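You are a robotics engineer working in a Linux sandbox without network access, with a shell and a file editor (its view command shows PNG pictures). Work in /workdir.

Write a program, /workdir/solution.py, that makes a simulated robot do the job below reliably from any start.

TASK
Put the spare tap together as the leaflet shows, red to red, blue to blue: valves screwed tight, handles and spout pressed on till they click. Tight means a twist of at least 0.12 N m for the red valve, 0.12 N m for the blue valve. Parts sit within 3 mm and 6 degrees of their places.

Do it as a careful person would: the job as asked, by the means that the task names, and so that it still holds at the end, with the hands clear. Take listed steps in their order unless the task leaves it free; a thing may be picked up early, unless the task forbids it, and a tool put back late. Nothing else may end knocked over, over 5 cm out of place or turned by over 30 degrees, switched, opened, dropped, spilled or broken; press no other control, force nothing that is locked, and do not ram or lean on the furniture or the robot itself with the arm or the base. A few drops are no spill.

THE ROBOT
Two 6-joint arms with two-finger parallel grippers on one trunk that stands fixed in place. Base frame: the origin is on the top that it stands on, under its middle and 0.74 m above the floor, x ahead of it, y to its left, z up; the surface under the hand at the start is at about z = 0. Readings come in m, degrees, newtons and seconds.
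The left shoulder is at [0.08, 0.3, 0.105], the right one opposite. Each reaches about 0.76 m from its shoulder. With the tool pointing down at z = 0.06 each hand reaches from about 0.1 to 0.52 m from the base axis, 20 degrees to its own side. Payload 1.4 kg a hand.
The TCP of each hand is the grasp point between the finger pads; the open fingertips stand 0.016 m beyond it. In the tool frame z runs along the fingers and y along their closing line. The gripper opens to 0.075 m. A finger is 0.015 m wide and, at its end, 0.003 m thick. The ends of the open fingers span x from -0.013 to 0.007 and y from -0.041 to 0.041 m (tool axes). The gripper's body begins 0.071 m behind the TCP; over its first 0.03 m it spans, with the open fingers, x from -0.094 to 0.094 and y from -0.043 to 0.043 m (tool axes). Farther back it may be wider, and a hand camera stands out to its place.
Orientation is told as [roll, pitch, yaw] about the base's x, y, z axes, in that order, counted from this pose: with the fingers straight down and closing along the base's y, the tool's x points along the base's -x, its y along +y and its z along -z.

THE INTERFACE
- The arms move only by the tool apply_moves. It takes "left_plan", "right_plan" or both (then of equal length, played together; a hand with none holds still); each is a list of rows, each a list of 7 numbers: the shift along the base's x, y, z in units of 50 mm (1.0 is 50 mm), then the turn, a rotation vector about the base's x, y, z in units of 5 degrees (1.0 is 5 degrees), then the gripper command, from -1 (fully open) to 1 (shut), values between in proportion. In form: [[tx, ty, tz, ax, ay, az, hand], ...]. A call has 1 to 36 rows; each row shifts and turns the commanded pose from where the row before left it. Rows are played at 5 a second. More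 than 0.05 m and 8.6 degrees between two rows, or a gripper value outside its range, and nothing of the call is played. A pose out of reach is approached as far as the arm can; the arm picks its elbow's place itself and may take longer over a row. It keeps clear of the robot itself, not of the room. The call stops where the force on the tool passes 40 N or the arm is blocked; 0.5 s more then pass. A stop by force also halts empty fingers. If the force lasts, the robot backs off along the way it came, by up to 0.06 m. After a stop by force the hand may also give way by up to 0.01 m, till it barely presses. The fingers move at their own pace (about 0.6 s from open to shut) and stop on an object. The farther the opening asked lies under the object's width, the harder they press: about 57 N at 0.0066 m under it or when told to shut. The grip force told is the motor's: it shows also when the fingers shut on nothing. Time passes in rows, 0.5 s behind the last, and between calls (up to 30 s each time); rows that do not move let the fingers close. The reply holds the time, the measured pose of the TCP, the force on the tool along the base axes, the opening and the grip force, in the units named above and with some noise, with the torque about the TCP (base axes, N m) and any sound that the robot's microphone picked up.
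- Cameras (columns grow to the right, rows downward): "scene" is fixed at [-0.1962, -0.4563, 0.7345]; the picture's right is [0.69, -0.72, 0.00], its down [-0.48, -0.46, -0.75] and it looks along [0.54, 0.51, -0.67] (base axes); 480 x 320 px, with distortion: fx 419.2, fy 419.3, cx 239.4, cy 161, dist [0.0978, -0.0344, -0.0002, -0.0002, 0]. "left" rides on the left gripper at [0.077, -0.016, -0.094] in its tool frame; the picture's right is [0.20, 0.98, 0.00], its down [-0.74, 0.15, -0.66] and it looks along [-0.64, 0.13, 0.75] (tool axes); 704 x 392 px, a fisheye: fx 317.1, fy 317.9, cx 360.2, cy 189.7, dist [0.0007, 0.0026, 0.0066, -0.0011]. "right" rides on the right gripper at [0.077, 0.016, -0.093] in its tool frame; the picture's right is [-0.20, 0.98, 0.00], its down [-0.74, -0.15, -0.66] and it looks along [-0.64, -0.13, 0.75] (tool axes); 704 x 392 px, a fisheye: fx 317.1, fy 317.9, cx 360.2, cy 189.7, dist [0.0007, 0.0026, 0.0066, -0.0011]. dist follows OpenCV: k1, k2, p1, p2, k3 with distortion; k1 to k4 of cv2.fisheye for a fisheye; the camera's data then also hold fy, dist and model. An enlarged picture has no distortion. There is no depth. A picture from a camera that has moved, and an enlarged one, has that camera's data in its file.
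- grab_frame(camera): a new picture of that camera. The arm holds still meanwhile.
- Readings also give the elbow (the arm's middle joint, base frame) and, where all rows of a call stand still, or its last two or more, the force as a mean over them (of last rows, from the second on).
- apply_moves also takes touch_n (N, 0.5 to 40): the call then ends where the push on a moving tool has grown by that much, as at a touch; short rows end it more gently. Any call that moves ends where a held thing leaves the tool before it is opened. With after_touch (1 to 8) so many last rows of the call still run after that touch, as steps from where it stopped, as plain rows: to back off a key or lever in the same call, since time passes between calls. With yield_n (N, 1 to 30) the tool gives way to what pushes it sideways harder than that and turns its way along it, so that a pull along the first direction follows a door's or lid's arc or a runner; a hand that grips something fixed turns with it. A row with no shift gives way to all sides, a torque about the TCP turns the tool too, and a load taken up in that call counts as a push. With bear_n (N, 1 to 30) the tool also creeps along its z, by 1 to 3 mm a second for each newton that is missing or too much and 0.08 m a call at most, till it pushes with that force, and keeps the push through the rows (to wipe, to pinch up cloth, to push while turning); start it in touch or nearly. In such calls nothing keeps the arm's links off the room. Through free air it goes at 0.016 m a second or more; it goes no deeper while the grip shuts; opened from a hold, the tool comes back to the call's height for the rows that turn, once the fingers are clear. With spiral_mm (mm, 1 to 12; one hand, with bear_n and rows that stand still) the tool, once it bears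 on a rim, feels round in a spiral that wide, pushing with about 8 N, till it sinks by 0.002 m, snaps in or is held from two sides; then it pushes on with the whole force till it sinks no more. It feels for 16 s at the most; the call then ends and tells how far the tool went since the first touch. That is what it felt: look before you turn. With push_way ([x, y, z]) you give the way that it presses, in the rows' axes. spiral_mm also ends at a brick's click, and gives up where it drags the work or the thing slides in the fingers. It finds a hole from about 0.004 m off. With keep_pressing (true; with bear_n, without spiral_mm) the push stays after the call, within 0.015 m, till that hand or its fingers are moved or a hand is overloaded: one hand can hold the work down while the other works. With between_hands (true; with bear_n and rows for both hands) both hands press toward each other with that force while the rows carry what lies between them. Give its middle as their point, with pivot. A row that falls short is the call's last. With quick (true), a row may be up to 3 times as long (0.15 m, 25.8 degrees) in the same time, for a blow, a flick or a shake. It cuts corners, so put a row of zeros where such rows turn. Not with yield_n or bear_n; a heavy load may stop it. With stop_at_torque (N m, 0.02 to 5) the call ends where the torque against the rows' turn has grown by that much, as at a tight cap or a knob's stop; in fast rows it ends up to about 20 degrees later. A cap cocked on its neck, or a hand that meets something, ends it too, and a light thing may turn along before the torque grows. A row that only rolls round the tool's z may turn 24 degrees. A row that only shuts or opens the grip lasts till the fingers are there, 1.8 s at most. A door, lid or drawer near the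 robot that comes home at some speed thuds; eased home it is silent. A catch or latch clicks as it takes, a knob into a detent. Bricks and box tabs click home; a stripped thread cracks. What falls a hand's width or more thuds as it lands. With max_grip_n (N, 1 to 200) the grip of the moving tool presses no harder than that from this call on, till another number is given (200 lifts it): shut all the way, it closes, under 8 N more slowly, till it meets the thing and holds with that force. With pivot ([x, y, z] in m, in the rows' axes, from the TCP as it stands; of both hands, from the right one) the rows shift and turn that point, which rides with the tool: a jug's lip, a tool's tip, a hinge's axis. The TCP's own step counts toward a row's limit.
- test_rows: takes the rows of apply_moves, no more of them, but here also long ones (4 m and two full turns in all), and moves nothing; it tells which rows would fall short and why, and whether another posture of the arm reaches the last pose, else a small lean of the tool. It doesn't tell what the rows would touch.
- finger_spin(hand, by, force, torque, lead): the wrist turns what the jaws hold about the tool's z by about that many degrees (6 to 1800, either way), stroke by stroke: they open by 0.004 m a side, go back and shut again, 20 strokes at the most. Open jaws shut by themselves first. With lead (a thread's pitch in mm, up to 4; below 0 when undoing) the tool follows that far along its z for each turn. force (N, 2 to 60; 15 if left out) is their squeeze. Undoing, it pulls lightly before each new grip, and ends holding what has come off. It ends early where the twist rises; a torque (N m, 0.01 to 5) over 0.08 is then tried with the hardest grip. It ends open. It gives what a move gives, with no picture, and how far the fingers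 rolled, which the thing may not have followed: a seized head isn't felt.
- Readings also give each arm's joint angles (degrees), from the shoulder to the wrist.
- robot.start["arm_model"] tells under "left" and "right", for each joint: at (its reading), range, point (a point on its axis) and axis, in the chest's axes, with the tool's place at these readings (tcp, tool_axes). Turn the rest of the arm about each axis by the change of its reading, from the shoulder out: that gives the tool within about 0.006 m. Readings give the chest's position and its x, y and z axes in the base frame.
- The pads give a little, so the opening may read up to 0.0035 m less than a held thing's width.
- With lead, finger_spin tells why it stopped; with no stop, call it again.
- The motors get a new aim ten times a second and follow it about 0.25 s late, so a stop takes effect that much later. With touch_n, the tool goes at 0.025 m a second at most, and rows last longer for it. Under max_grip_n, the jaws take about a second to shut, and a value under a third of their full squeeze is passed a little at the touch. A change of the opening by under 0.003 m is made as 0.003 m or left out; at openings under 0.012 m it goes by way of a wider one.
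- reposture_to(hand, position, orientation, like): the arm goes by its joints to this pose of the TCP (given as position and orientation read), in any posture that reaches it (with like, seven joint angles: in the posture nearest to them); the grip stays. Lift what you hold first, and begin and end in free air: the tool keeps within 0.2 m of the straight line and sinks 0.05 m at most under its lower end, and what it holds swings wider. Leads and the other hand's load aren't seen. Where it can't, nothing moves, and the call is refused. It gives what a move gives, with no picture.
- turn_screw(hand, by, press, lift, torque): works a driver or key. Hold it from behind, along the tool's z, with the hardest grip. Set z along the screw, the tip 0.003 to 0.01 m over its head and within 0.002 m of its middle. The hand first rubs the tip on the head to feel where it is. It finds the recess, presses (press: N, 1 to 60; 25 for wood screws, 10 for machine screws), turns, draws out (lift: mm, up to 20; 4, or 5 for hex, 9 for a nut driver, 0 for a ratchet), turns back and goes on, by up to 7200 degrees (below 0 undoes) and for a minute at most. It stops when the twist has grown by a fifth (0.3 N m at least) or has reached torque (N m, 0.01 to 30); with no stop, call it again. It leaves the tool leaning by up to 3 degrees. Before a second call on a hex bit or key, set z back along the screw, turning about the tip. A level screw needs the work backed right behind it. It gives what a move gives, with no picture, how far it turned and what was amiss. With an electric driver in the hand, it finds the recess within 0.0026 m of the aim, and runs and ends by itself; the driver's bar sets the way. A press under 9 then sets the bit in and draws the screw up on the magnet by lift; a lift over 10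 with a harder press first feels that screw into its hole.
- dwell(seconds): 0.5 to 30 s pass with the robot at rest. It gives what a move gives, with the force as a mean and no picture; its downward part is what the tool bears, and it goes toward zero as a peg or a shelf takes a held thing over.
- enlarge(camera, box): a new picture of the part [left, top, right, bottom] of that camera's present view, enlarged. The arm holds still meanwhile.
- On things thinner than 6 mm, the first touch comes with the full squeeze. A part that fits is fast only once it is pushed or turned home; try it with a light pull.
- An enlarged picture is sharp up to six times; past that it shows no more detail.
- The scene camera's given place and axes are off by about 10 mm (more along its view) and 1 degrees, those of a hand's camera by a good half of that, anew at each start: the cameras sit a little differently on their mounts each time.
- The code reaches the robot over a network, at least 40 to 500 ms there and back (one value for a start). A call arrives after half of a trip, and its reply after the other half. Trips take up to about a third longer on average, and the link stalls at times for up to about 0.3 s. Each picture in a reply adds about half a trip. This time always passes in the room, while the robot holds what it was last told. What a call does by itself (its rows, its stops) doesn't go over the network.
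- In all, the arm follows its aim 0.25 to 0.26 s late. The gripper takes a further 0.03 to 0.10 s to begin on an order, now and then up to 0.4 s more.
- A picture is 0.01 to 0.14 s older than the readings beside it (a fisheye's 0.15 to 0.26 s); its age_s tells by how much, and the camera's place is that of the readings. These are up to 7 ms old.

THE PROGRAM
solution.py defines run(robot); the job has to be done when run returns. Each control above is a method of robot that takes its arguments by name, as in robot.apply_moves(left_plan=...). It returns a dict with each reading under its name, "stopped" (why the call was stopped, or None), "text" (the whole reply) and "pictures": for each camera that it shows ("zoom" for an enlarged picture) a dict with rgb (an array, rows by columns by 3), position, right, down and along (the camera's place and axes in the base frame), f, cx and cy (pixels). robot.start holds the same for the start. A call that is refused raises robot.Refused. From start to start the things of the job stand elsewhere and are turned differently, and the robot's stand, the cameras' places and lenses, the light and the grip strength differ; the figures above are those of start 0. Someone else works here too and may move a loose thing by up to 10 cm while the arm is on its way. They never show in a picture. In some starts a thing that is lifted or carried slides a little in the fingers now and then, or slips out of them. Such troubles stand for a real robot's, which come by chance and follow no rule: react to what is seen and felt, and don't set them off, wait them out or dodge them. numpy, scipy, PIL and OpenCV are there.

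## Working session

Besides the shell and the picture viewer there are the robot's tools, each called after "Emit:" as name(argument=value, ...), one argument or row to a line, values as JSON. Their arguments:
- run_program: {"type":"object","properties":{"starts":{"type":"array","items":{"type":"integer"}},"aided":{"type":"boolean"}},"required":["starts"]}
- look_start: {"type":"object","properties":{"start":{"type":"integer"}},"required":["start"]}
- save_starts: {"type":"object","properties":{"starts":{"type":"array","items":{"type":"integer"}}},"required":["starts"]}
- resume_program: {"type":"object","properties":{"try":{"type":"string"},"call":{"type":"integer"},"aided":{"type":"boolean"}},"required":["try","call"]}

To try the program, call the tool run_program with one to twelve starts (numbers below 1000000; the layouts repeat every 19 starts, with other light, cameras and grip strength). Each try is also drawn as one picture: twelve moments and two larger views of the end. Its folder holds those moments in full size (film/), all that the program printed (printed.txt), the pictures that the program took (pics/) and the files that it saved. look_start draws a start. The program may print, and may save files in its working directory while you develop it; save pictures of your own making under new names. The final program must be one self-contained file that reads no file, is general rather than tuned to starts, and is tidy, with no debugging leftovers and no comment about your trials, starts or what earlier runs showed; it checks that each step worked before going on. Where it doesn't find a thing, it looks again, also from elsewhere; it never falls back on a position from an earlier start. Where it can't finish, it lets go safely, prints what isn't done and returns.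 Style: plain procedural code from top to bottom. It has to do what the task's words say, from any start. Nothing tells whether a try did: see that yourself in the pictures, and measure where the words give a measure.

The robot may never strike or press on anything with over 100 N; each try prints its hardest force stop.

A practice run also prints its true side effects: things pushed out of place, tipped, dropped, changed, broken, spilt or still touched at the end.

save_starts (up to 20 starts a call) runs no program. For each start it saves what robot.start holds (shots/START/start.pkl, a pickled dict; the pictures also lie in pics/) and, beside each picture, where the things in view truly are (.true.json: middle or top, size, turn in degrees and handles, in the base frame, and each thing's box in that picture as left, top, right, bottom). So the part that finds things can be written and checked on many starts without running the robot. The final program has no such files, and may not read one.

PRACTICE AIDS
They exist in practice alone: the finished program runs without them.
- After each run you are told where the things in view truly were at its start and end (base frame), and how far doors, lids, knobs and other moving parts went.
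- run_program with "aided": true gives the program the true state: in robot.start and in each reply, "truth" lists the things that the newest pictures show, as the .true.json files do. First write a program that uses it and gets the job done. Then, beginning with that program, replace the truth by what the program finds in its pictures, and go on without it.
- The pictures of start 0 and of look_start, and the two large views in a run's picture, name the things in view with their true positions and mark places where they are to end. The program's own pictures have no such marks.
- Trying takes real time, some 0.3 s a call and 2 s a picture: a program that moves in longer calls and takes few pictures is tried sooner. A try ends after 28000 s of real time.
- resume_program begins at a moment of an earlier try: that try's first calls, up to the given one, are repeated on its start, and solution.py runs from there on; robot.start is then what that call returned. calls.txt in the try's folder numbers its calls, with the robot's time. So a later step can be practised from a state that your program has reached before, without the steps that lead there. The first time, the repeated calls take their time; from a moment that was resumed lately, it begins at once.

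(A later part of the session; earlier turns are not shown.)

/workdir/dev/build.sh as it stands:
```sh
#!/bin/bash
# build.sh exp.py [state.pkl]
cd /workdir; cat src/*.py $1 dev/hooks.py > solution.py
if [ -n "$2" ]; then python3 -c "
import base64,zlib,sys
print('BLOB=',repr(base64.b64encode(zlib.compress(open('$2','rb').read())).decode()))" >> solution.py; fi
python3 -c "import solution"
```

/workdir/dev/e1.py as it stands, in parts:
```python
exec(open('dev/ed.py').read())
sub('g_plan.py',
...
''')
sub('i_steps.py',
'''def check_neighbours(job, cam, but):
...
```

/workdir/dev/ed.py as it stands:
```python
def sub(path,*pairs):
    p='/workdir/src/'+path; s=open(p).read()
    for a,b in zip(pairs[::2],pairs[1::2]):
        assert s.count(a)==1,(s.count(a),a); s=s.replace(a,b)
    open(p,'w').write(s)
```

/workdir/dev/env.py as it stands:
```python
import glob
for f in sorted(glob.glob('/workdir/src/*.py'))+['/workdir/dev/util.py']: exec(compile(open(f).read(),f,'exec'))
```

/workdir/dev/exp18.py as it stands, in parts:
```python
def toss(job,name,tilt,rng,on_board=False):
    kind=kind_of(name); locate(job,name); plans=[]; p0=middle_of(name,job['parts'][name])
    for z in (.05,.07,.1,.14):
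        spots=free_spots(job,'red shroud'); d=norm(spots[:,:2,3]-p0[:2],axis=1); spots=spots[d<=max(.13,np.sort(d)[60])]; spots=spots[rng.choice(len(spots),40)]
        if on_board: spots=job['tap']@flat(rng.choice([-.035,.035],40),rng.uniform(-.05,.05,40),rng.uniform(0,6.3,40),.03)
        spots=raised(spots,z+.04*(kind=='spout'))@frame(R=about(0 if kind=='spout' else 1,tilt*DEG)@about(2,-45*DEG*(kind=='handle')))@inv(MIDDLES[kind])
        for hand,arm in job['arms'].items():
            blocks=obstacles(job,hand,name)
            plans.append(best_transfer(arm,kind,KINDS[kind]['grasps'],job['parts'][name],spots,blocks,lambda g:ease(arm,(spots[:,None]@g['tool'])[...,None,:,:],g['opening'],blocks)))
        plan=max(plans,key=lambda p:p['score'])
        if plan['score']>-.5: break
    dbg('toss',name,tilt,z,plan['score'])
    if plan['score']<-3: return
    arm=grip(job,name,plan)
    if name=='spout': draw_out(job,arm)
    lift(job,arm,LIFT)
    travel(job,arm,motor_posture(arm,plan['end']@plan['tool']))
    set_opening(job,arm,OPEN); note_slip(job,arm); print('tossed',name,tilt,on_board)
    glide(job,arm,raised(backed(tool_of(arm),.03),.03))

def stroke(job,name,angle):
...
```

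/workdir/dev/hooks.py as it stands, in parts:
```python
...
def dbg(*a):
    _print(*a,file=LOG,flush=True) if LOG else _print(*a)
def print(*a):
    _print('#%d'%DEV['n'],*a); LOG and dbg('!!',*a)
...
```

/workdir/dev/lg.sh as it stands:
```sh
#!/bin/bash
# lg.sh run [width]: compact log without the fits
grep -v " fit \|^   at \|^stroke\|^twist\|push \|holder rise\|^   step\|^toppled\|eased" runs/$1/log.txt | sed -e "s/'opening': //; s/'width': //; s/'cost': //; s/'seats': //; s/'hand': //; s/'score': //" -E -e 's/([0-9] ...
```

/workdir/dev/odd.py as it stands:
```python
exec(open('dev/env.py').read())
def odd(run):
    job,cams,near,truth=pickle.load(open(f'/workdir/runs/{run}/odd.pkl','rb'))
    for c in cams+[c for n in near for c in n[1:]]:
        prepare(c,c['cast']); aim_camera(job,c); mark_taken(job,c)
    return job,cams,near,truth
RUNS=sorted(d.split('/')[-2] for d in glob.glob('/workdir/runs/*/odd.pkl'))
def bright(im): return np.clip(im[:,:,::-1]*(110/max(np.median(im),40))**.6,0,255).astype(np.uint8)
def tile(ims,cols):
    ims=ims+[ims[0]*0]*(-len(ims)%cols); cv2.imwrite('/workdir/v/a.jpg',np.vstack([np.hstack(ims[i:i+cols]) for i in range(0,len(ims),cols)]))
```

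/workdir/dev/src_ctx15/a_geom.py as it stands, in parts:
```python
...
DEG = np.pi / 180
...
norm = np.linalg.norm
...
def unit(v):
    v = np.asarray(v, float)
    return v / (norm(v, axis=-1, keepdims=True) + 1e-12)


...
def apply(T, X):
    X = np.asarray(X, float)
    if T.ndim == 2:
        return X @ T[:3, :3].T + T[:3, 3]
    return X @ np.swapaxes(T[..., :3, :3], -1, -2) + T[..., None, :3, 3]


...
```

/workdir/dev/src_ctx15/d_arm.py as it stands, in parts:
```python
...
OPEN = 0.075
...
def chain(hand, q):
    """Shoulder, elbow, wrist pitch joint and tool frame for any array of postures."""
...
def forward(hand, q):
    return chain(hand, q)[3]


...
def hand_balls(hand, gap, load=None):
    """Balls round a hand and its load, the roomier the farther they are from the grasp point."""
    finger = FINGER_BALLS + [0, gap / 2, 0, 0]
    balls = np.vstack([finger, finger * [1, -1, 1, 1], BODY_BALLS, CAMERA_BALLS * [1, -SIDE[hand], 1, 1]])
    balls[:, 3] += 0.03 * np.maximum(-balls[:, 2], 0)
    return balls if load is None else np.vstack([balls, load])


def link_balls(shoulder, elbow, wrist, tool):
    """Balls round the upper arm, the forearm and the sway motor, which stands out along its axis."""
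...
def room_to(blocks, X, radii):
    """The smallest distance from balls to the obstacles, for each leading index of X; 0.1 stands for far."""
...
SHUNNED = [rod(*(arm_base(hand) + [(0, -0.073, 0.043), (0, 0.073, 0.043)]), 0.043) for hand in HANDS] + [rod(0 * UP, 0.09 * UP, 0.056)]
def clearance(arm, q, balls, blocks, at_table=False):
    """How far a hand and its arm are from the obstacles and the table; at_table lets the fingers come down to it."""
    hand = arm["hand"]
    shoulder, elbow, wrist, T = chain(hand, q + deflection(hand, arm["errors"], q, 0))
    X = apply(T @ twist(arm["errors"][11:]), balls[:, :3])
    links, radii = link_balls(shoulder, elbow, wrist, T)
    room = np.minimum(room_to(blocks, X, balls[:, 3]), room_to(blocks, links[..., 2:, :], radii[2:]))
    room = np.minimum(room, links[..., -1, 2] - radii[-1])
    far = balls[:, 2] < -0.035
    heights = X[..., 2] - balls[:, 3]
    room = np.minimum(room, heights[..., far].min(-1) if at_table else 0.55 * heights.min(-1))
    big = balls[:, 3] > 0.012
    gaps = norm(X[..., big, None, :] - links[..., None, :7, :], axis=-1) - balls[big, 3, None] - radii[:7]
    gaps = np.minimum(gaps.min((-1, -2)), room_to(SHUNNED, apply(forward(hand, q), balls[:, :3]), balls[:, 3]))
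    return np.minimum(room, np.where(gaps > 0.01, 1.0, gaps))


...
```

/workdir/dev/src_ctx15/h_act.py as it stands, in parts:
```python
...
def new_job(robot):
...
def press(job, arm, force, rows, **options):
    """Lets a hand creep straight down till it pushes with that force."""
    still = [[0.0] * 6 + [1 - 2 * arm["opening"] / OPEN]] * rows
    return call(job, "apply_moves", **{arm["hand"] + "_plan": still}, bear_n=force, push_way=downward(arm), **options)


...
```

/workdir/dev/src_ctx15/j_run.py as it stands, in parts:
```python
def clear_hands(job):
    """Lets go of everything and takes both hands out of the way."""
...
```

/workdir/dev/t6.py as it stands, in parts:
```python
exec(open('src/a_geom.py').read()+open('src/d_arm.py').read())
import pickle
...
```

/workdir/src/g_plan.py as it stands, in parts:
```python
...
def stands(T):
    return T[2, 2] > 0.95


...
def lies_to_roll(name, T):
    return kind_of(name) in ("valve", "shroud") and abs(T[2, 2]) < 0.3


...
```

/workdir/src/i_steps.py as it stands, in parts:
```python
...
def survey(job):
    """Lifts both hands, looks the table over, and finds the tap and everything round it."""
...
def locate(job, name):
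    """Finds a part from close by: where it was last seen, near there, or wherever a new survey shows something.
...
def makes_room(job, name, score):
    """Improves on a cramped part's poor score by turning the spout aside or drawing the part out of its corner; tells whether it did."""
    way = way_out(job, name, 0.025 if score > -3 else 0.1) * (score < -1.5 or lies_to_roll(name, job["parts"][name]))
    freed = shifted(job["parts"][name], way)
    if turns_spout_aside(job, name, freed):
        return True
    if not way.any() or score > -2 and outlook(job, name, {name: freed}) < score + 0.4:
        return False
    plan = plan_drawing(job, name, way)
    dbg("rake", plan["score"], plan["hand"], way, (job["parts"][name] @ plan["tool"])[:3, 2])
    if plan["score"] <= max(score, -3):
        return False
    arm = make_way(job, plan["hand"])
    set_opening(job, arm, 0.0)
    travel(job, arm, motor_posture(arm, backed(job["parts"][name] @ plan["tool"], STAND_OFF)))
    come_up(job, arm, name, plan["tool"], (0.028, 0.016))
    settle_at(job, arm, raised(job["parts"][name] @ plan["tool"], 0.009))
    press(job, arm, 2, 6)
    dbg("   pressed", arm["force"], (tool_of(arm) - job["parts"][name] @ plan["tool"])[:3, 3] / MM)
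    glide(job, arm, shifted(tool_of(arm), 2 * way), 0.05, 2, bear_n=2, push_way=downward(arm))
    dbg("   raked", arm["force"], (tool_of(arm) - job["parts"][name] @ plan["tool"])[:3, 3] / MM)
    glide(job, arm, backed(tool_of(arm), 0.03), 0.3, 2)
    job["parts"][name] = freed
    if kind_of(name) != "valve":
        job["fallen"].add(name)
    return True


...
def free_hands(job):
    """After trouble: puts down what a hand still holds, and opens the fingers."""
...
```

```bash
cd /workdir && dev/lg.sh 054_start1 260 | head -60; dev/lg.sh 054_start7 200 | grep -E "rake|press|STROKE"
```

```text
holder flat/toppled 0.81 0.0
rake 1.99 right [-0. -0.01 -0. ] [-0. 0. -1.]
!! trouble red valve the red valve isn't where it was
rake 1.99 left [0.01 0.02 0. ] [-0. -0. -1.]
 #43 left {'bear_n': 2} F [0.4, -0.4, 0.5] gap 0.0 | 
 pressed [ 0.4 -0.4 0.5] [-0.65 0.51 6.95]
 #44 left {'bear_n': 2} F [-0.4, -0.5, -0.5] gap 0.0 | 
 raked [-0.4 -0.5 -0.5] [11.79 33.7 2.38]
likeliest blue handle [0.56 0.56 0.56 0.56 0.56 0.56 0.56 0.4 0.39 0.39 0.38 0.38] [286.57 316.12 13.39] [-0.03 0.02 1. ]
!! STROKE blue handle 0 True way [ 6. 17. 0.] moved [0. 3. 1.] axis [0. 0. 1.] [0.03 0.01 1. ]
rake 1.60 right [0.02 0. 0. ] [-0.09 0.49 -0.87]
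 #66 right {'bear_n': 2} F [1.0, -1.1, 1.7] gap 0.0 | 
 pressed [ 1. -1.1 1.7] [-0.42 1.67 7.76]
 #67 right {'bear_n': 2} F [-1.7, -0.2, 1.9] gap 0.0 | 
 raked [-1.7 -0.2 1.9] [32.18 8.93 3.71]
 #74 left {} F [1.2, -0.6, -0.8] gap 0.07 | left hand out of reach, approached as far as the arm can: row 6 (row 6: the arm would meet the robot's body; short by 0.00 m and 4.0 degrees)
travel missed [ -0.67 -14.13 131.43 81.08 -11.2 -27.75] [-42.87 -32.53 134.66 77.25 5.67 -24.55] [array([ 17.38, -6.35, 130.02, 82.51, -18.25, -29.72]), array([-42.87, -32.53, 134.66, 77.25, 5.67, -24.55])] [0.6, -13.9, 0.0, 131.4, 80.9, 78.8, 27.6]
 #75 left {} F [0.9, -0.2, 0.5] gap 0.07 | left hand out of reach, approached as far as the arm can: row 1 (row 1: the arm would meet the robot's body; short by 0.00 m and 5.0 degrees)
travel missed [ -0.67 -14.13 131.43 81.08 -11.2 -27.75] [-42.87 -32.53 134.66 77.25 5.67 -24.55] [array([ -0.67, -14.13, 131.43, 81.08, -11.2 , -27.75]), array([-42.87, -32.53, 134.66, 77.25, 5.67, -24.55])] [0.6, -13.9, 0.0, 131.4, 81.0, 78.8, 27.6]
!! blue shroud: the left arm didn't get where it should
likeliest blue shroud [0.58 0.58 0.58 0.58 0.58 0.58 0.57 0.57 0.23 0.23 0.23 0.23] [153.07 247.93 14.93] [-0.04 0.04 1. ]
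!! STROKE blue shroud 0 True way [18. 2. 0.] moved [23. 3. 0.] axis [0. 0. 1.] [ 0.04 -0.04 1. ]
toss red shroud 95 0.05 0.62
gap 0.03 0.03 [-0.7 -0.3 0.3]
 #124 left {} F [-0.3, 0.1, -1.1] gap 0.0 | stopped in row 5 (left hand): the held thing left the tool
!! trouble red shroud the red shroud has slipped from the fingers
toss red handle 65 0.05 1.64
gap 0.02 0.02 [-0.3 -1.3 5.4]
!! tossed red handle 65 False
likeliest red handle [0.59 0.59 0.59 0.59 0.59 0.59 0.59 0.38 0.37 0.36 0.36 0.36] [140.94 33.84 14.67] [0.01 0.03 1. ]
rake 1.99 left [-0.02 -0.01 -0. ] [ 0. -0. -1.]
 #175 left {'bear_n': 2} F [-0.6, -0.9, 2.2] gap 0.0 | 
 pressed [-0.6 -0.9 2.2] [-0.07 -0.17 5.55]
 #176 left {'bear_n': 2} F [-0.6, -0.1, 0.6] gap 0.0 | 
 raked [-0.6 -0.1 0.6] [-29.32 -18. 2.83]
likeliest red handle [0.59 0.59 0.59 0.59 0.59 0.59 0.59 0.4 0.39 0.38 0.38 0.37] [139.18 35.17 16.21] [0. 0.01 1. ]
!! STROKE red handle 0 True way [-16. -9. -0.] moved [-2. 1. -0.] axis [0.02 0.01 1. ] [-0.01 0.01 1. ]
rake 1.99 right [-0.02 0. 0. ] [-0. -0. -1.]
 #205 right {'bear_n': 2} F [-0.4, 0.1, 0.4] gap 0.0 | 
 pressed [-0.4 0.1 0.4] [0.26 0.2 5.17]
 #206 right {'bear_n': 2} F [-0.4, -0.1, 0.4] gap 0.0 | 
 raked [-0.4 -0.1 0.4] [-33.78 6.59 3.37]
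likeliest red handle [0.59 0.59 0.58 0.58 0.58 0.58 0.58 0.39 0.39 0.38 0.37 0.37] [139.46 36.07 16.42] [-0.02 -0.01 1. ]
!! STROKE red handle 90 True way [-18. 3. 0.] moved [-0. 1. -1.] axis [0. 0.02 1. ] [0. 0.02 1. ]
toss blue shroud 170 0.14 -6.87
rake 1.76 left [0.01 0.01 0. ] [-0.2 0.17 -0.97]
 #236 left {'bear_n': 2} F [1.3, -0.8, 2.4] gap 0.0 | 
 pressed [ 1.3 -0.8 2.4] [-0.02 -0.14 7.64]
 #237 left {'bear_n': 2} F [-0.9, -0.7, -0.1] gap 0.0 | 
 raked [-0.9 -0.7 -0.1] [21.59 25.89 7.02]
likeliest blue shroud [0.69 0.69 0.69 0.69 0.69 0.69 0.69 0.69 0.25 0.25 0.25 0.25] [167.06 266.92 15.14] [ 0.05 -0. 1. ]
!! STROKE blue shroud 0 True way [13. 13. 0.] moved [11. 20. 0.] axis [0.01 0.01 1. ] [0.04 0.02 1. ]
rake 1.91 right [-0. -0.01 0. ] [ 0. -0. -1.]
 pressed [-0.1 -0.5 1.4] [-0.89 0.04 7.35]
 raked [-0.5 1. 0.2] [ -2.04 -25.58 0.31]
!! STROKE red valve 0 True way [ -1. -13. 0.] moved [-6. -1. -1.] axis [-0.04 -1. -0.04] [-0. -0.99 -0.15]
rake 1.96 right [ 0.01 -0.02 -0. ] [ 0. 0. -1.]
 pressed [-0.4 0. -0.3] [0.12 0. 5.4 ]
 raked [0.8 0.4 0.1] [ 16.84 -30.42 -2.2 ]
!! STROKE blue handle 0 True way [ 8. -16. -0.] moved [ 1. -1. 0.] axis [-0.01 0.01 1. ] [0. 0.02 1. ]
rake 1.72 left [-0.02 -0.01 -0. ] [-0.2 0.17 -0.97]
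 pressed [ 0.9 -1.9 4.4] [0.17 0.48 7.27]
 raked [1.8 0.3 0.9] [-31.74 -12.26 7.78]
!! STROKE blue shroud 0 True way [-16. -7. -0.] moved [-20. -6. 4.] axis [0. 0. 1.] [0.02 0.02 1. ]
rake 1.99 left [0.01 0.01 0. ] [-0. -0. -1.]
 pressed [0.7 0.6 0.4] [0.15 0.2 6.16]
 raked [ 1.4 -0.6 -0.1] [24.94 22.77 5.36]
!! STROKE red shroud 90 True way [14. 12. 0.] moved [13. 11. -0.] axis [ 0.01 -0.02 1. ] [0. 0.01 1. ]
rake 1.99 left [ 0.02 -0. 0. ] [-0. 0. -1.]
 pressed [0.5 0.1 5.2] [-0.08 0.48 5.48]
 raked [-0.4 -0.3 0.2] [35.08 -1.9 4.09]
!! STROKE red shroud 45 True way [18. -0. 0.] moved [ 6. -2. 1.] axis [ 0.01 -0.01 1. ] [ 0.02 -0.01 1. ]
rake 1.99 left [-0.01 0.01 0. ] [-0. 0. -1.]
 pressed [0.5 0.9 0.6] [-0.26 -0.7 5.25]
 raked [-0.7 -0.9 0.3] [-27.79 20.3 1.98]
!! STROKE red handle 0 True way [-14. 11. 0.] moved [-1. -2. 0.] axis [-0.02 0.02 1. ] [-0.06 -0.01 1. ]
rake 1.99 left [ 0.01 0.02 -0. ] [-0. 0. -1.]
 pressed [ 0.4 -0.1 1.3] [-0.85 -0.06 4.95]
 raked [-0.3 -0.8 0.7] [11.68 33.12 0.19]
!! STROKE red handle 90 True way [ 6. 17. -0.] moved [ 6. 16. 5.] axis [-0.04 0.01 1. ] [0.42 0.72 0.55]
rake 1.83 left [-0. 0.02 0. ] [-0.24 0.09 -0.97]
 pressed [ 1. -0.6 3. ] [0.27 0.67 7.02]
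 raked [-0.2 -0.5 2.3] [-3.34 34.2 7.18]
!! STROKE blue shroud 0 True way [-1. 18. 0.] moved [-7. 20. -0.] axis [-0. 0.01 1. ] [0.01 0. 1. ]
```

```bash
cd /workdir && cat > dev/t87.py <<'E'
exec(open('dev/odd.py').read())
hand='left'
a=np.array([17.38,-6.35,130.02,82.51,-18.25,-29.72])*DEG; b=np.array([-42.87,-32.53,134.66,77.25,5.67,-24.55])*DEG
def info(q):
    balls=hand_balls(hand,OPEN); sh,el,wr,T=chain(hand,q); X=apply(T,balls[:,:3]); links,radii=link_balls(sh,el,wr,T)
    g=norm(X[:,None]-links[None,:7],axis=-1)-balls[:,3,None]-radii[:7]; i,j=np.unravel_index(g.argmin(),g.shape)
    f=[room_to([s],X[:,None],balls[:,3,None]) for s in SHUNNED]; k=np.argmin(f[0])
    print((q/DEG).round(0),'tcp',T[:3,3].round(3),'links %.0f'%(g.min()*1e3),(balls[i]*1e3).round(),j,'foot %.0f'%(f[0].min()*1e3),(balls[k]*1e3).round(),(X[k]*1e3).round())
for t in np.linspace(0,1,11): info(a+(b-a)*t)
info(np.array([-0.67,-14.13,131.43,81.08,-11.2,-27.75])*DEG)
E
python3 dev/t87.py; grep -h "would meet" runs/05[0-4]*/log.txt | sed 's/.*would meet/would meet/' | cut -c1-60 | sort | uniq -c | sort -rn | head; grep -l "would meet" runs/0[45]*/log.txt; cat dev/exp17.py | head -50
```

```text
[ 17.  -6. 130.  83. -18. -30.] tcp [0.17 0.26 0.1 ] links 11 [  0.  44. -26.   8.] 0 foot 41 [ 5. 39. 15.  2.] [135. 273.  84.]
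[ 11.  -9. 130.  82. -16. -29.] tcp [0.16 0.25 0.1 ] links 7 [  3.  41. -12.   4.] 0 foot 36 [ 5. 39. 15.  2.] [130. 274.  83.]
[  5. -12. 131.  81. -13. -29.] tcp [0.16 0.25 0.09] links 3 [  3.  41. -12.   4.] 0 foot 31 [ 5. 39. 15.  2.] [126. 274.  81.]
[ -1. -14. 131.  81. -11. -28.] tcp [0.15 0.25 0.09] links 0 [  3.  41. -12.   4.] 0 foot 29 [ 5. 39. 15.  2.] [123. 276.  79.]
[ -7. -17. 132.  80.  -9. -28.] tcp [0.14 0.24 0.09] links -2 [  3.  41. -12.   4.] 0 foot 27 [ 5. 39. 15.  2.] [122. 277.  78.]
[-13. -19. 132.  80.  -6. -27.] tcp [0.14 0.24 0.09] links -2 [  3.  41. -12.   4.] 0 foot 27 [ 5. 39. 15.  2.] [122. 278.  78.]
[-19. -22. 133.  79.  -4. -27.] tcp [0.14 0.24 0.09] links -2 [  3.  41. -12.   4.] 0 foot 28 [ 5. 39. 15.  2.] [124. 279.  78.]
[-25. -25. 133.  79.  -2. -26.] tcp [0.13 0.24 0.09] links -1 [  3.  41. -12.   4.] 0 foot 30 [ 5. 39. 15.  2.] [126. 279.  78.]
[-31. -27. 134.  78.   1. -26.] tcp [0.13 0.24 0.09] links 2 [  3.  41. -12.   4.] 0 foot 29 [  5. -39.  15.   2.] [122. 202.  75.]
[-37. -30. 134.  78.   3. -25.] tcp [0.13 0.24 0.09] links 5 [  3.  41. -12.   4.] 0 foot 25 [  5. -39.  15.   2.] [116. 202.  74.]
[-43. -33. 135.  77.   6. -25.] tcp [0.13 0.23 0.09] links 8 [  3.  41. -12.   4.] 0 foot 22 [  5. -39.  15.   2.] [112. 201.  74.]
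[ -1. -14. 131.  81. -11. -28.] tcp [0.15 0.25 0.09] links -0 [  3.  41. -12.   4.] 0 foot 28 [ 5. 39. 15.  2.] [123. 276.  80.]
      3 would meet the other arm; short by 0.003 m and 2.0 degrees) 
      3 would meet the other arm; short by 0.003 m and 2.0 degrees)
      2 would meet the robot's body; short by 0.004 m and 3.0 degree
      2 would meet the robot's body; short by 0.003 m and 4.0 degree
      2 would meet the other arm; short by 0.004 m and 2.0 degrees) 
      2 would meet the other arm; short by 0.004 m and 2.0 degrees)
      1 would meet the robot's body; short by 0.017 m and 6.0 degree
      1 would meet the robot's body; short by 0.011 m and 6.0 degree
      1 would meet the robot's body; short by 0.011 m and 0.0 degree
      1 would meet the robot's body; short by 0.01 m and 6.0 degrees
runs/042_start41/log.txt
runs/045_start44/log.txt
runs/047_start44/log.txt
runs/048_start0/log.txt
runs/052_start44/log.txt
runs/053_start79/log.txt
runs/054_start1/log.txt


def run(robot):
    job=new_job(robot); arms=job['arms'].values()
    starts = {arm["hand"]: forward(arm["hand"], arm["q"]) for arm in arms}
    lifted = {hand: np.array([raised(T, 0.02), frame(T[:3, 3] * [1, 1, 0] + [-0.01, 0, 0.27], about(1, -33 * DEG) @ DOWN)]) for hand, T in starts.items()}
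    play(job, {hand: inverse(hand, T) for hand, T in lifted.items()})
    play(job, {'left':between(job['arms']['left']['q'],mirrored('left',SURVEY[0]),2*DEG)[1:],'right':between(job['arms']['right']['q'],np.array([20,-5,90,60,0,0])*DEG,2*DEG)[1:]},rest=2)
    play(job, {'left':between(job['arms']['left']['q'],mirrored('left',PARKED),2*DEG)[1:]},rest=2)
    arm=job['arms']['right']; q0=arm['q'].copy(); rng=np.random.default_rng(1); out=[]
    def test(path,gap):
        F=forward('right',np.vstack([q0,path]))
        rows=[[float(v) for v in (*((b[:3,3]-a[:3,3])/0.05),*(rvec(b[:3,:3]@a[:3,:3].T)/(5*DEG)),1-2*gap/OPEN)] for a,b in zip(F[:-1],F[1:])]
        try: t=robot.test_rows(right_plan=rows)['text']
        except robot.Refused as e: return None,'refused '+str(e)
        m=re.search(r'rows? (\d+)',t); return (int(m.group(1)) if m else None),t
    other=obstacles({**job,'tap':flat(5,5),'things':{'leaflet':flat(5,5)}},'right')[-4:]+[drum(np.eye(4),62,0,900)]
    def parts(q,g):
        shoulder,elbow,wrist,T=chain('right',q); balls=hand_balls('right',g)
        X=apply(T,balls[:,:3]); links,radii=link_balls(shoulder,elbow,wrist,T); big=balls[:,3]>0.012
        gaps=norm(X[...,big,None,:]-links[...,None,:7,:],axis=-1)-balls[big,3,None]-np.r_[0.062,radii[1:7]]
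        return gaps.min((-1,-2)),room_to(SHUNNED,X,balls[:,3]),(X[...,2]-balls[:,3]).min(-1)
    gap=0.055; set_opening(job,arm,gap); set_opening(job,arm,gap); n=0; c=arm_base('right'); t0=__import__('time').time()
    while n<600:
        N=2000; h=rng.uniform(-60,60,N)*DEG; away=np.c_[np.cos(h),np.sin(h),0*h]
        p=c+away*rng.uniform(0.03,0.16,(N,1))+UP*rng.uniform(0.005,0.09,(N,1))
        R=about(2,rng.uniform(0,6.28,N))@about(1,rng.uniform(0,75,N)*DEG)@about(2,rng.uniform(0,6.28,N))@DOWN
        q=inverse('right',frame(p,R)); o,s,z=parts(q,gap)
        for k in np.flatnonzero((o<-0.03)&(s>0.004)&(z>-0.005)&(joint_room(q)>2*DEG))[:20]:
            Ts=np.array([frame(p[k]+d*away[k],R[k]) for d in np.linspace(0.081,0,28)]); q=inverse('right',Ts)
            if joint_room(q).min()<2*DEG or apart(forward('right',q[19]),Ts[19])>1e-4 or np.abs(np.diff(q,axis=0)).max()>0.2 or parts(q[0],gap)[0]<0: continue
            n+=1
            above=inverse('right',shifted(Ts[0],0.08*away[k]+0.04*UP))
            path=np.vstack([np.linspace(q0,above,7)[1:],(above+q[0])/2,q[0],q]); kk,t=test(path,gap)
            out.append((gap,gap,Ts,kk,t))
    pickle.dump(out,open('probe.pkl','wb'))
```

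```bash
cd /workdir && python3 dev/t18.py > /tmp/t18_before.txt 2>&1 & cd /workdir; sleep 3; python3 - <<'E'
exec(open('dev/ed.py').read())
sub('d_arm.py','''    gaps = np.minimum(gaps.min((-1, -2)), room_to(SHUNNED, apply(forward(hand, q), balls[:, :3]), balls[:, 3]))
''','''    reckoned = apply(forward(hand, q), balls[:, :3])
    to_shoulder = norm(reckoned - shoulder[..., None, :], axis=-1) - balls[:, 3] - radii[0]
    gaps = np.min([gaps.min((-1, -2)), to_shoulder.min(-1), room_to(SHUNNED, reckoned, balls[:, 3])], 0)
''')
sub('i_steps.py','''    press(job, arm, 2, 6)
    dbg("   pressed"''','''    force = 2 if lies_to_roll(name, job["parts"][name]) and abs(unit(way) @ job["parts"][name][:3, 2]) < 0.3 else 6
    press(job, arm, force, 4 + force)
    dbg("   pressed"''',"0.05, 2, bear_n=2, push_way","0.05, 2, bear_n=force, push_way")
E
python3 dev/t18.py > /tmp/t18_after.txt 2>&1; wait; cat /tmp/t18_after.txt; diff <(sed 's/ [0-9]*s$//' /tmp/t18_before.txt) <(sed 's/ [0-9]*s$//' /tmp/t18_after.txt)
```

```text
0 R-70w22/44:0.9 | R+65w22/44:1.4 | L+0:1.5 | L+10:1.5 | L-10:1.9 | L-10:1.9 | R+20z54:1.9 1s
1 L+55w22/44:1.4 | R+70w7/15:0.4>R-65w22/44:1.9 | L+0:1.6 | L+20:1.1 | L+0:1.9 | L-10:1.9 | R+20z54:1.9 5s
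2 L-70w22/44:1.6 | L+120w19/27:0.8>R+60w22/44:1.6 | L-10:1.4 | L+10:1.5 | L-10:1.9 | missing | L+20z69:0.8>L+25z39:1.1 6s
3 missing | R-65w22/44:1.9 | R+10:1.5 | R+10:1.5 | L-10:1.8 | R-10:1.9 | missing 1s
4 R-80w22/44:1.2 | R-130w19/33:0.9>R-65w22/44:1.9 | L+0:1.5 | L+10:1.5 | L-10:1.9 | L-10:1.9 | R+20z54:1.4>L+20z54:1.7 8s
5 R+70w22/44:1.0 | R-130w19/27:0.5>R-70w22/44:1.8 | L+10:1.5 | L+10:1.3 | L-10:1.9 | L-20:1.6 | R+20z54:1.9 6s
6 R-90w19/27:-2.8>R-65w22/44:1.9 | R+60w22/44:1.5 | L+0:1.6 | L+0:1.6 | L-10:1.9 | L-10:1.9 | L+20z54:1.9 4s
7 R+55w22/44:1.3 | L+55w22/44:1.7 | L+0:1.5 | L+10:1.3 | L-10:1.9 | R+0:1.8 | R+20z54:1.9 2s
8 R+55w22/36:1.1 | R+70w22/44:0.8 | R+10:1.5 | R+20:1.3 | R-10:1.7 | R-10:1.7 | R+20z54:1.6 1s
9 L+65w22/44:1.4 | R+65w22/44:1.4 | L+0:1.5 | L+0:1.6 | L-10:1.9 | L+0:1.9 | R+30z55:1.2 1s
10 R-70w22/44:1.6 | R+55w19/27:0.1>R-65w22/44:1.9 | L-10:1.4 | L+0:1.6 | L-10:1.9 | L-10:1.9 | L+20z54:1.9 7s
11 L+55w22/44:1.8 | R-80w22/44:1.2 | L+0:1.6 | L+30:0.6 | L-10:1.9 | L-10:1.9 | L+20z54:1.9 6s
12 R-65w22/44:1.9 | L-120w22/44:1.4>R-65w22/44:1.9 | L+10:1.5 | L+10:1.5 | L-10:1.9 | L-10:1.9 | L+20z54:1.6 6s
13 R+55w22/44:1.8 | R-110w22/44:1.4>R-65w22/44:1.9 | R+0:1.6 | R+0:1.6 | R+0:1.2 | R-30:1.2 | R+20z54:1.9 6s
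14 R+90w19/27:0.6>R-65w22/44:1.9 | L-130w19/27:-0.8>R-65w22/44:1.9 | L+10:1.5 | L+10:1.5 | L-10:1.9 | L-10:1.9 | R+20z54:1.3>L+20z54:1.7 10s
15 R+65w22/44:0.9 | R-120w19/41:1.1>R-65w22/44:1.9 | L+0:1.6 | L+0:1.6 | L+0:1.8 | L-10:1.7 | R+20z54:1.4>L+25z54:1.7 7s
16 L+80w19/41:1.3>L+55w22/44:1.8 | R+65w22/44:1.4 | L+0:1.5 | L+10:1.5 | L-10:1.9 | L-10:1.9 | L+20z54:1.9 8s
17 R-100w22/44:1.4>R-65w22/44:1.8 | R-65w22/44:1.9 | L-10:1.5 | L+10:1.5 | L-10:1.9 | L-10:1.8 | L+20z54:1.8 6s
18 R-120w22/44:1.4>R-70w22/44:1.7 | R-70w22/44:1.2 | L+0:1.5 | L+20:1.3 | L-10:1.9 | R+0:1.6 | R+20z54:1.9 4s
```

```bash
cd /workdir && python3 - <<'E'
s=open('dev/exp18.py').read()
s=s[:s.index("def run(robot):")].replace("for z in (.05,.07,.1,.14)","for z in (.03,.04,.05,.07,.1,.14)")+'''
def run(robot):
    job=new_job(robot); survey(job); rng=np.random.default_rng(2)
    for name,tilts,angles in [('red valve',(),(0,45)),('blue handle',(),(0,)),('red shroud',(105,115,125),(90,45)),('red handle',(75,90),(0,90))]:
        try:
            for tilt in tilts:
                toss(job,name,tilt,rng); locate(job,name)
                if not stands(job['parts'][name]): break
            for a in angles: stroke(job,name,a)
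        except Trouble as e: print('trouble',name,e); free_hands(job)
    clear_hands(job)
'''
open('dev/exp18.py','w').write(s)
E
dev/build.sh dev/exp18.py
```

```text
(no output)
```

Emit:
run_program(
  starts=[0],
  aided=true,
)

```text
start 0: the program ran to its end; ended at 267 s after 124 calls; force stops 0; side effects: none; picture: runs/055_start0/film.png
truly, at the start (base frame, m): valve shroud middle [0.446, 0.367, 0.014], turned -143.0 degrees; valve shroud middle [0.411, 0.191, 0.014], turned 81.0 degrees; red valve middle [0.221, -0.228, 0.013], turned -122.0 degrees; red cross handle middle [0.32, 0.27, 0.014], turned 7.0 degrees; blue valve middle [0.437, -0.203, 0.011], turned 145.0 degrees; blue cross handle middle [0.306, 0.413, 0.014], turned 96.0 degrees; swan spout middle [0.289, -0.157, 0.089], turned -84.0 degrees; valve holder middle [0.352, -0.221, 0.014], turned -80.0 degrees; tap leaflet middle [0.578, 0.098, 0.133], turned -91.0 degrees; filter spout middle [0.387, 0.548, 0.085], turned -30.0 degrees; hose connector middle [0.32, 0.58, 0.036], turned -90.0 degrees; spout holder middle [0.36, 0.58, 0.013], turned -90.0 degrees; flow knob middle [0.23, 0.58, 0.011], turned -90.0 degrees; filter housing middle [0.425, 0.685, 0.051], turned -90.0 degrees; filter housing middle [0.33, 0.685, 0.051], turned -90.0 degrees; filter housing middle [0.235, 0.685, 0.051], turned -90.0 degrees
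truly, at the end (base frame, m): valve shroud middle [0.446, 0.367, 0.014], turned -143.0 degrees; valve shroud middle [0.409, 0.192, 0.014], turned 19.0 degrees; red valve middle [0.21, -0.21, 0.011], turned 170.0 degrees; red cross handle middle [0.363, 0.194, 0.014], turned 120.0 degrees; blue valve middle [0.437, -0.203, 0.011], turned 145.0 degrees; blue cross handle middle [0.293, 0.427, 0.014], turned 92.0 degrees; swan spout middle [0.289, -0.157, 0.089], turned -84.0 degrees; filter spout middle [0.387, 0.548, 0.085], turned -30.0 degrees; hose connector middle [0.32, 0.58, 0.036], turned -90.0 degrees; flow knob middle [0.23, 0.58, 0.011], turned -90.0 degrees; valve holder middle [0.352, -0.221, 0.014], turned -80.0 degrees; spout holder middle [0.36, 0.58, 0.013], turned -90.0 degrees; filter housing middle [0.235, 0.685, 0.051], turned -90.0 degrees; filter housing middle [0.33, 0.685, 0.051], turned -90.0 degrees; filter housing middle [0.425, 0.685, 0.051], turned -90.0 degrees
#39 STROKE red valve 0 True way [ -7. -11.   0.] moved [-4. -2.  0.] axis [-0.51 -0.86 -0.04] [-0.46 -0.88 -0.15]
#57 STROKE red valve 45 True way [-4. 12. -0.] moved [-6. 20.  0.] axis [-0.45 -0.88 -0.16] [-0.43 -0.89 -0.17]
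#81 STROKE blue handle 0 True way [-15.   9.   0.] moved [-15.  17.   0.] axis [-0.01  0.01  1.  ] [-0.01 -0.    1.  ]
#101 trouble red shroud the left arm was stopped on its way: stopped in row 4 (left hand): the held thing left the tool; the commanded pose is now the measured one
#123 trouble red handle the left arm was stopped on its way: stopped in row 9 (left hand): the held thing left the tool; the commanded pose is now the measured one
```

```bash
cd /workdir && dev/lg.sh 055_start0 200 | head -40; ls runs/055_start0/ | head -50
```

```text
holder flat/toppled 0.83 0.0
rake 1.99 right [-0.01 -0.01 0. ] [ 0. 0. -1.]
 #34 right {'bear_n': 6} F [-0.1, -0.5, 5.5] gap 0.0 | 
 pressed [-0.1 -0.5 5.5] [-4.1 2.2 5.93]
 #35 right {'bear_n': 6} F [-0.2, 0.3, 0.9] gap 0.0 | 
 raked [-0.2 0.3 0.9] [-14.14 -21.03 -2.35]
!! STROKE red valve 0 True way [ -7. -11. 0.] moved [-4. -2. 0.] axis [-0.51 -0.86 -0.04] [-0.46 -0.88 -0.15]
rake 1.81 right [-0. 0.01 -0. ] [-0.04 0.25 -0.97]
 #52 right {'bear_n': 6} F [1.0, -1.7, 9.1] gap 0.0 | 
 pressed [ 1. -1.7 9.1] [-0.02 0.19 4.28]
 #53 right {'bear_n': 6} F [0.6, -2.8, 5.6] gap 0.0 | 
 raked [ 0.6 -2.8 5.6] [-8.47 22.08 5.15]
!! STROKE red valve 45 True way [-4. 12. -0.] moved [-6. 20. 0.] axis [-0.45 -0.88 -0.16] [-0.43 -0.89 -0.17]
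rake 1.90 left [-0.02 0.01 0. ] [ 0. 0. -1.]
 #73 left {'bear_n': 6} F [-1.2, -0.4, 3.6] gap 0.0 | 
 pressed [-1.2 -0.4 3.6] [-1.47 0.27 5.35]
 #74 left {'bear_n': 6} F [1.9, -2.1, 8.1] gap 0.0 | 
 raked [ 1.9 -2.1 8.1] [-24.24 18.57 5.64]
likeliest blue handle [0.53 0.53 0.53 0.53 0.53 0.53 0.53 0.53 0.39 0.38 0.38 0.36] [283.22 428.52 13.4 ] [0.01 0. 1. ]
!! STROKE blue handle 0 True way [-15. 9. 0.] moved [-15. 17. 0.] axis [-0.01 0.01 1. ] [-0.01 -0. 1. ]
toss red shroud 105 0.07 0.69
gap 0.03 0.03 [ 0.1 0.9 -0.2]
 #101 left {} F [-0.6, -0.9, -0.4] gap 0.0 | stopped in row 4 (left hand): the held thing left the tool
!! trouble red shroud the left arm was stopped on its way: stopped in row 4 (left hand): the held thing left the tool; the commanded pose is now the measured one
toss red handle 75 0.03 1.6
gap 0.04 0.04 [0.2 0.4 0. ]
 #123 left {} F [-1.7, 0.6, -0.2] gap 0.0 | stopped in row 9 (left hand): the held thing left the tool
!! trouble red handle the left arm was stopped on its way: stopped in row 9 (left hand): the held thing left the tool; the commanded pose is now the measured one
calls.txt
d001_021_valve.jpg
d002_021_valve.jpg
d003_021_valve.jpg
d004_022_valve.jpg
d005_022_holder.jpg
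d006_022_valve.jpg
d007_025_valve.jpg
d008_026_valve.jpg
d009_028_valve.jpg
d010_029_valve.jpg
d011_038_valve.jpg
d012_038_valve.jpg
d013_038_valve.jpg
d014_039_valve.jpg
d015_039_holder.jpg
d016_039_spout.jpg
d017_039_valve.jpg
d018_041_valve.jpg
d019_041_valve.jpg
d020_041_valve.jpg
d021_042_valve.jpg
d022_042_holder.jpg
d023_042_spout.jpg
d024_042_valve.jpg
d025_045_valve.jpg
d026_046_valve.jpg
d027_048_valve.jpg
d028_049_valve.jpg
d029_056_valve.jpg
d030_056_valve.jpg
d031_056_valve.jpg
d032_057_valve.jpg
d033_057_holder.jpg
d034_057_spout.jpg
d035_060_tap.jpg
d036_060_handle.jpg
d037_060_handle.jpg
d038_060_handle.jpg
d039_061_handle.jpg
d040_061_handle.jpg
d041_065_handle.jpg
d042_066_handle.jpg
d043_068_handle.jpg
d044_069_handle.jpg
d045_081_handle.jpg
d046_083_tap.jpg
d047_083_shroud.jpg
d048_083_shroud.jpg
d049_083_shroud.jpg
```

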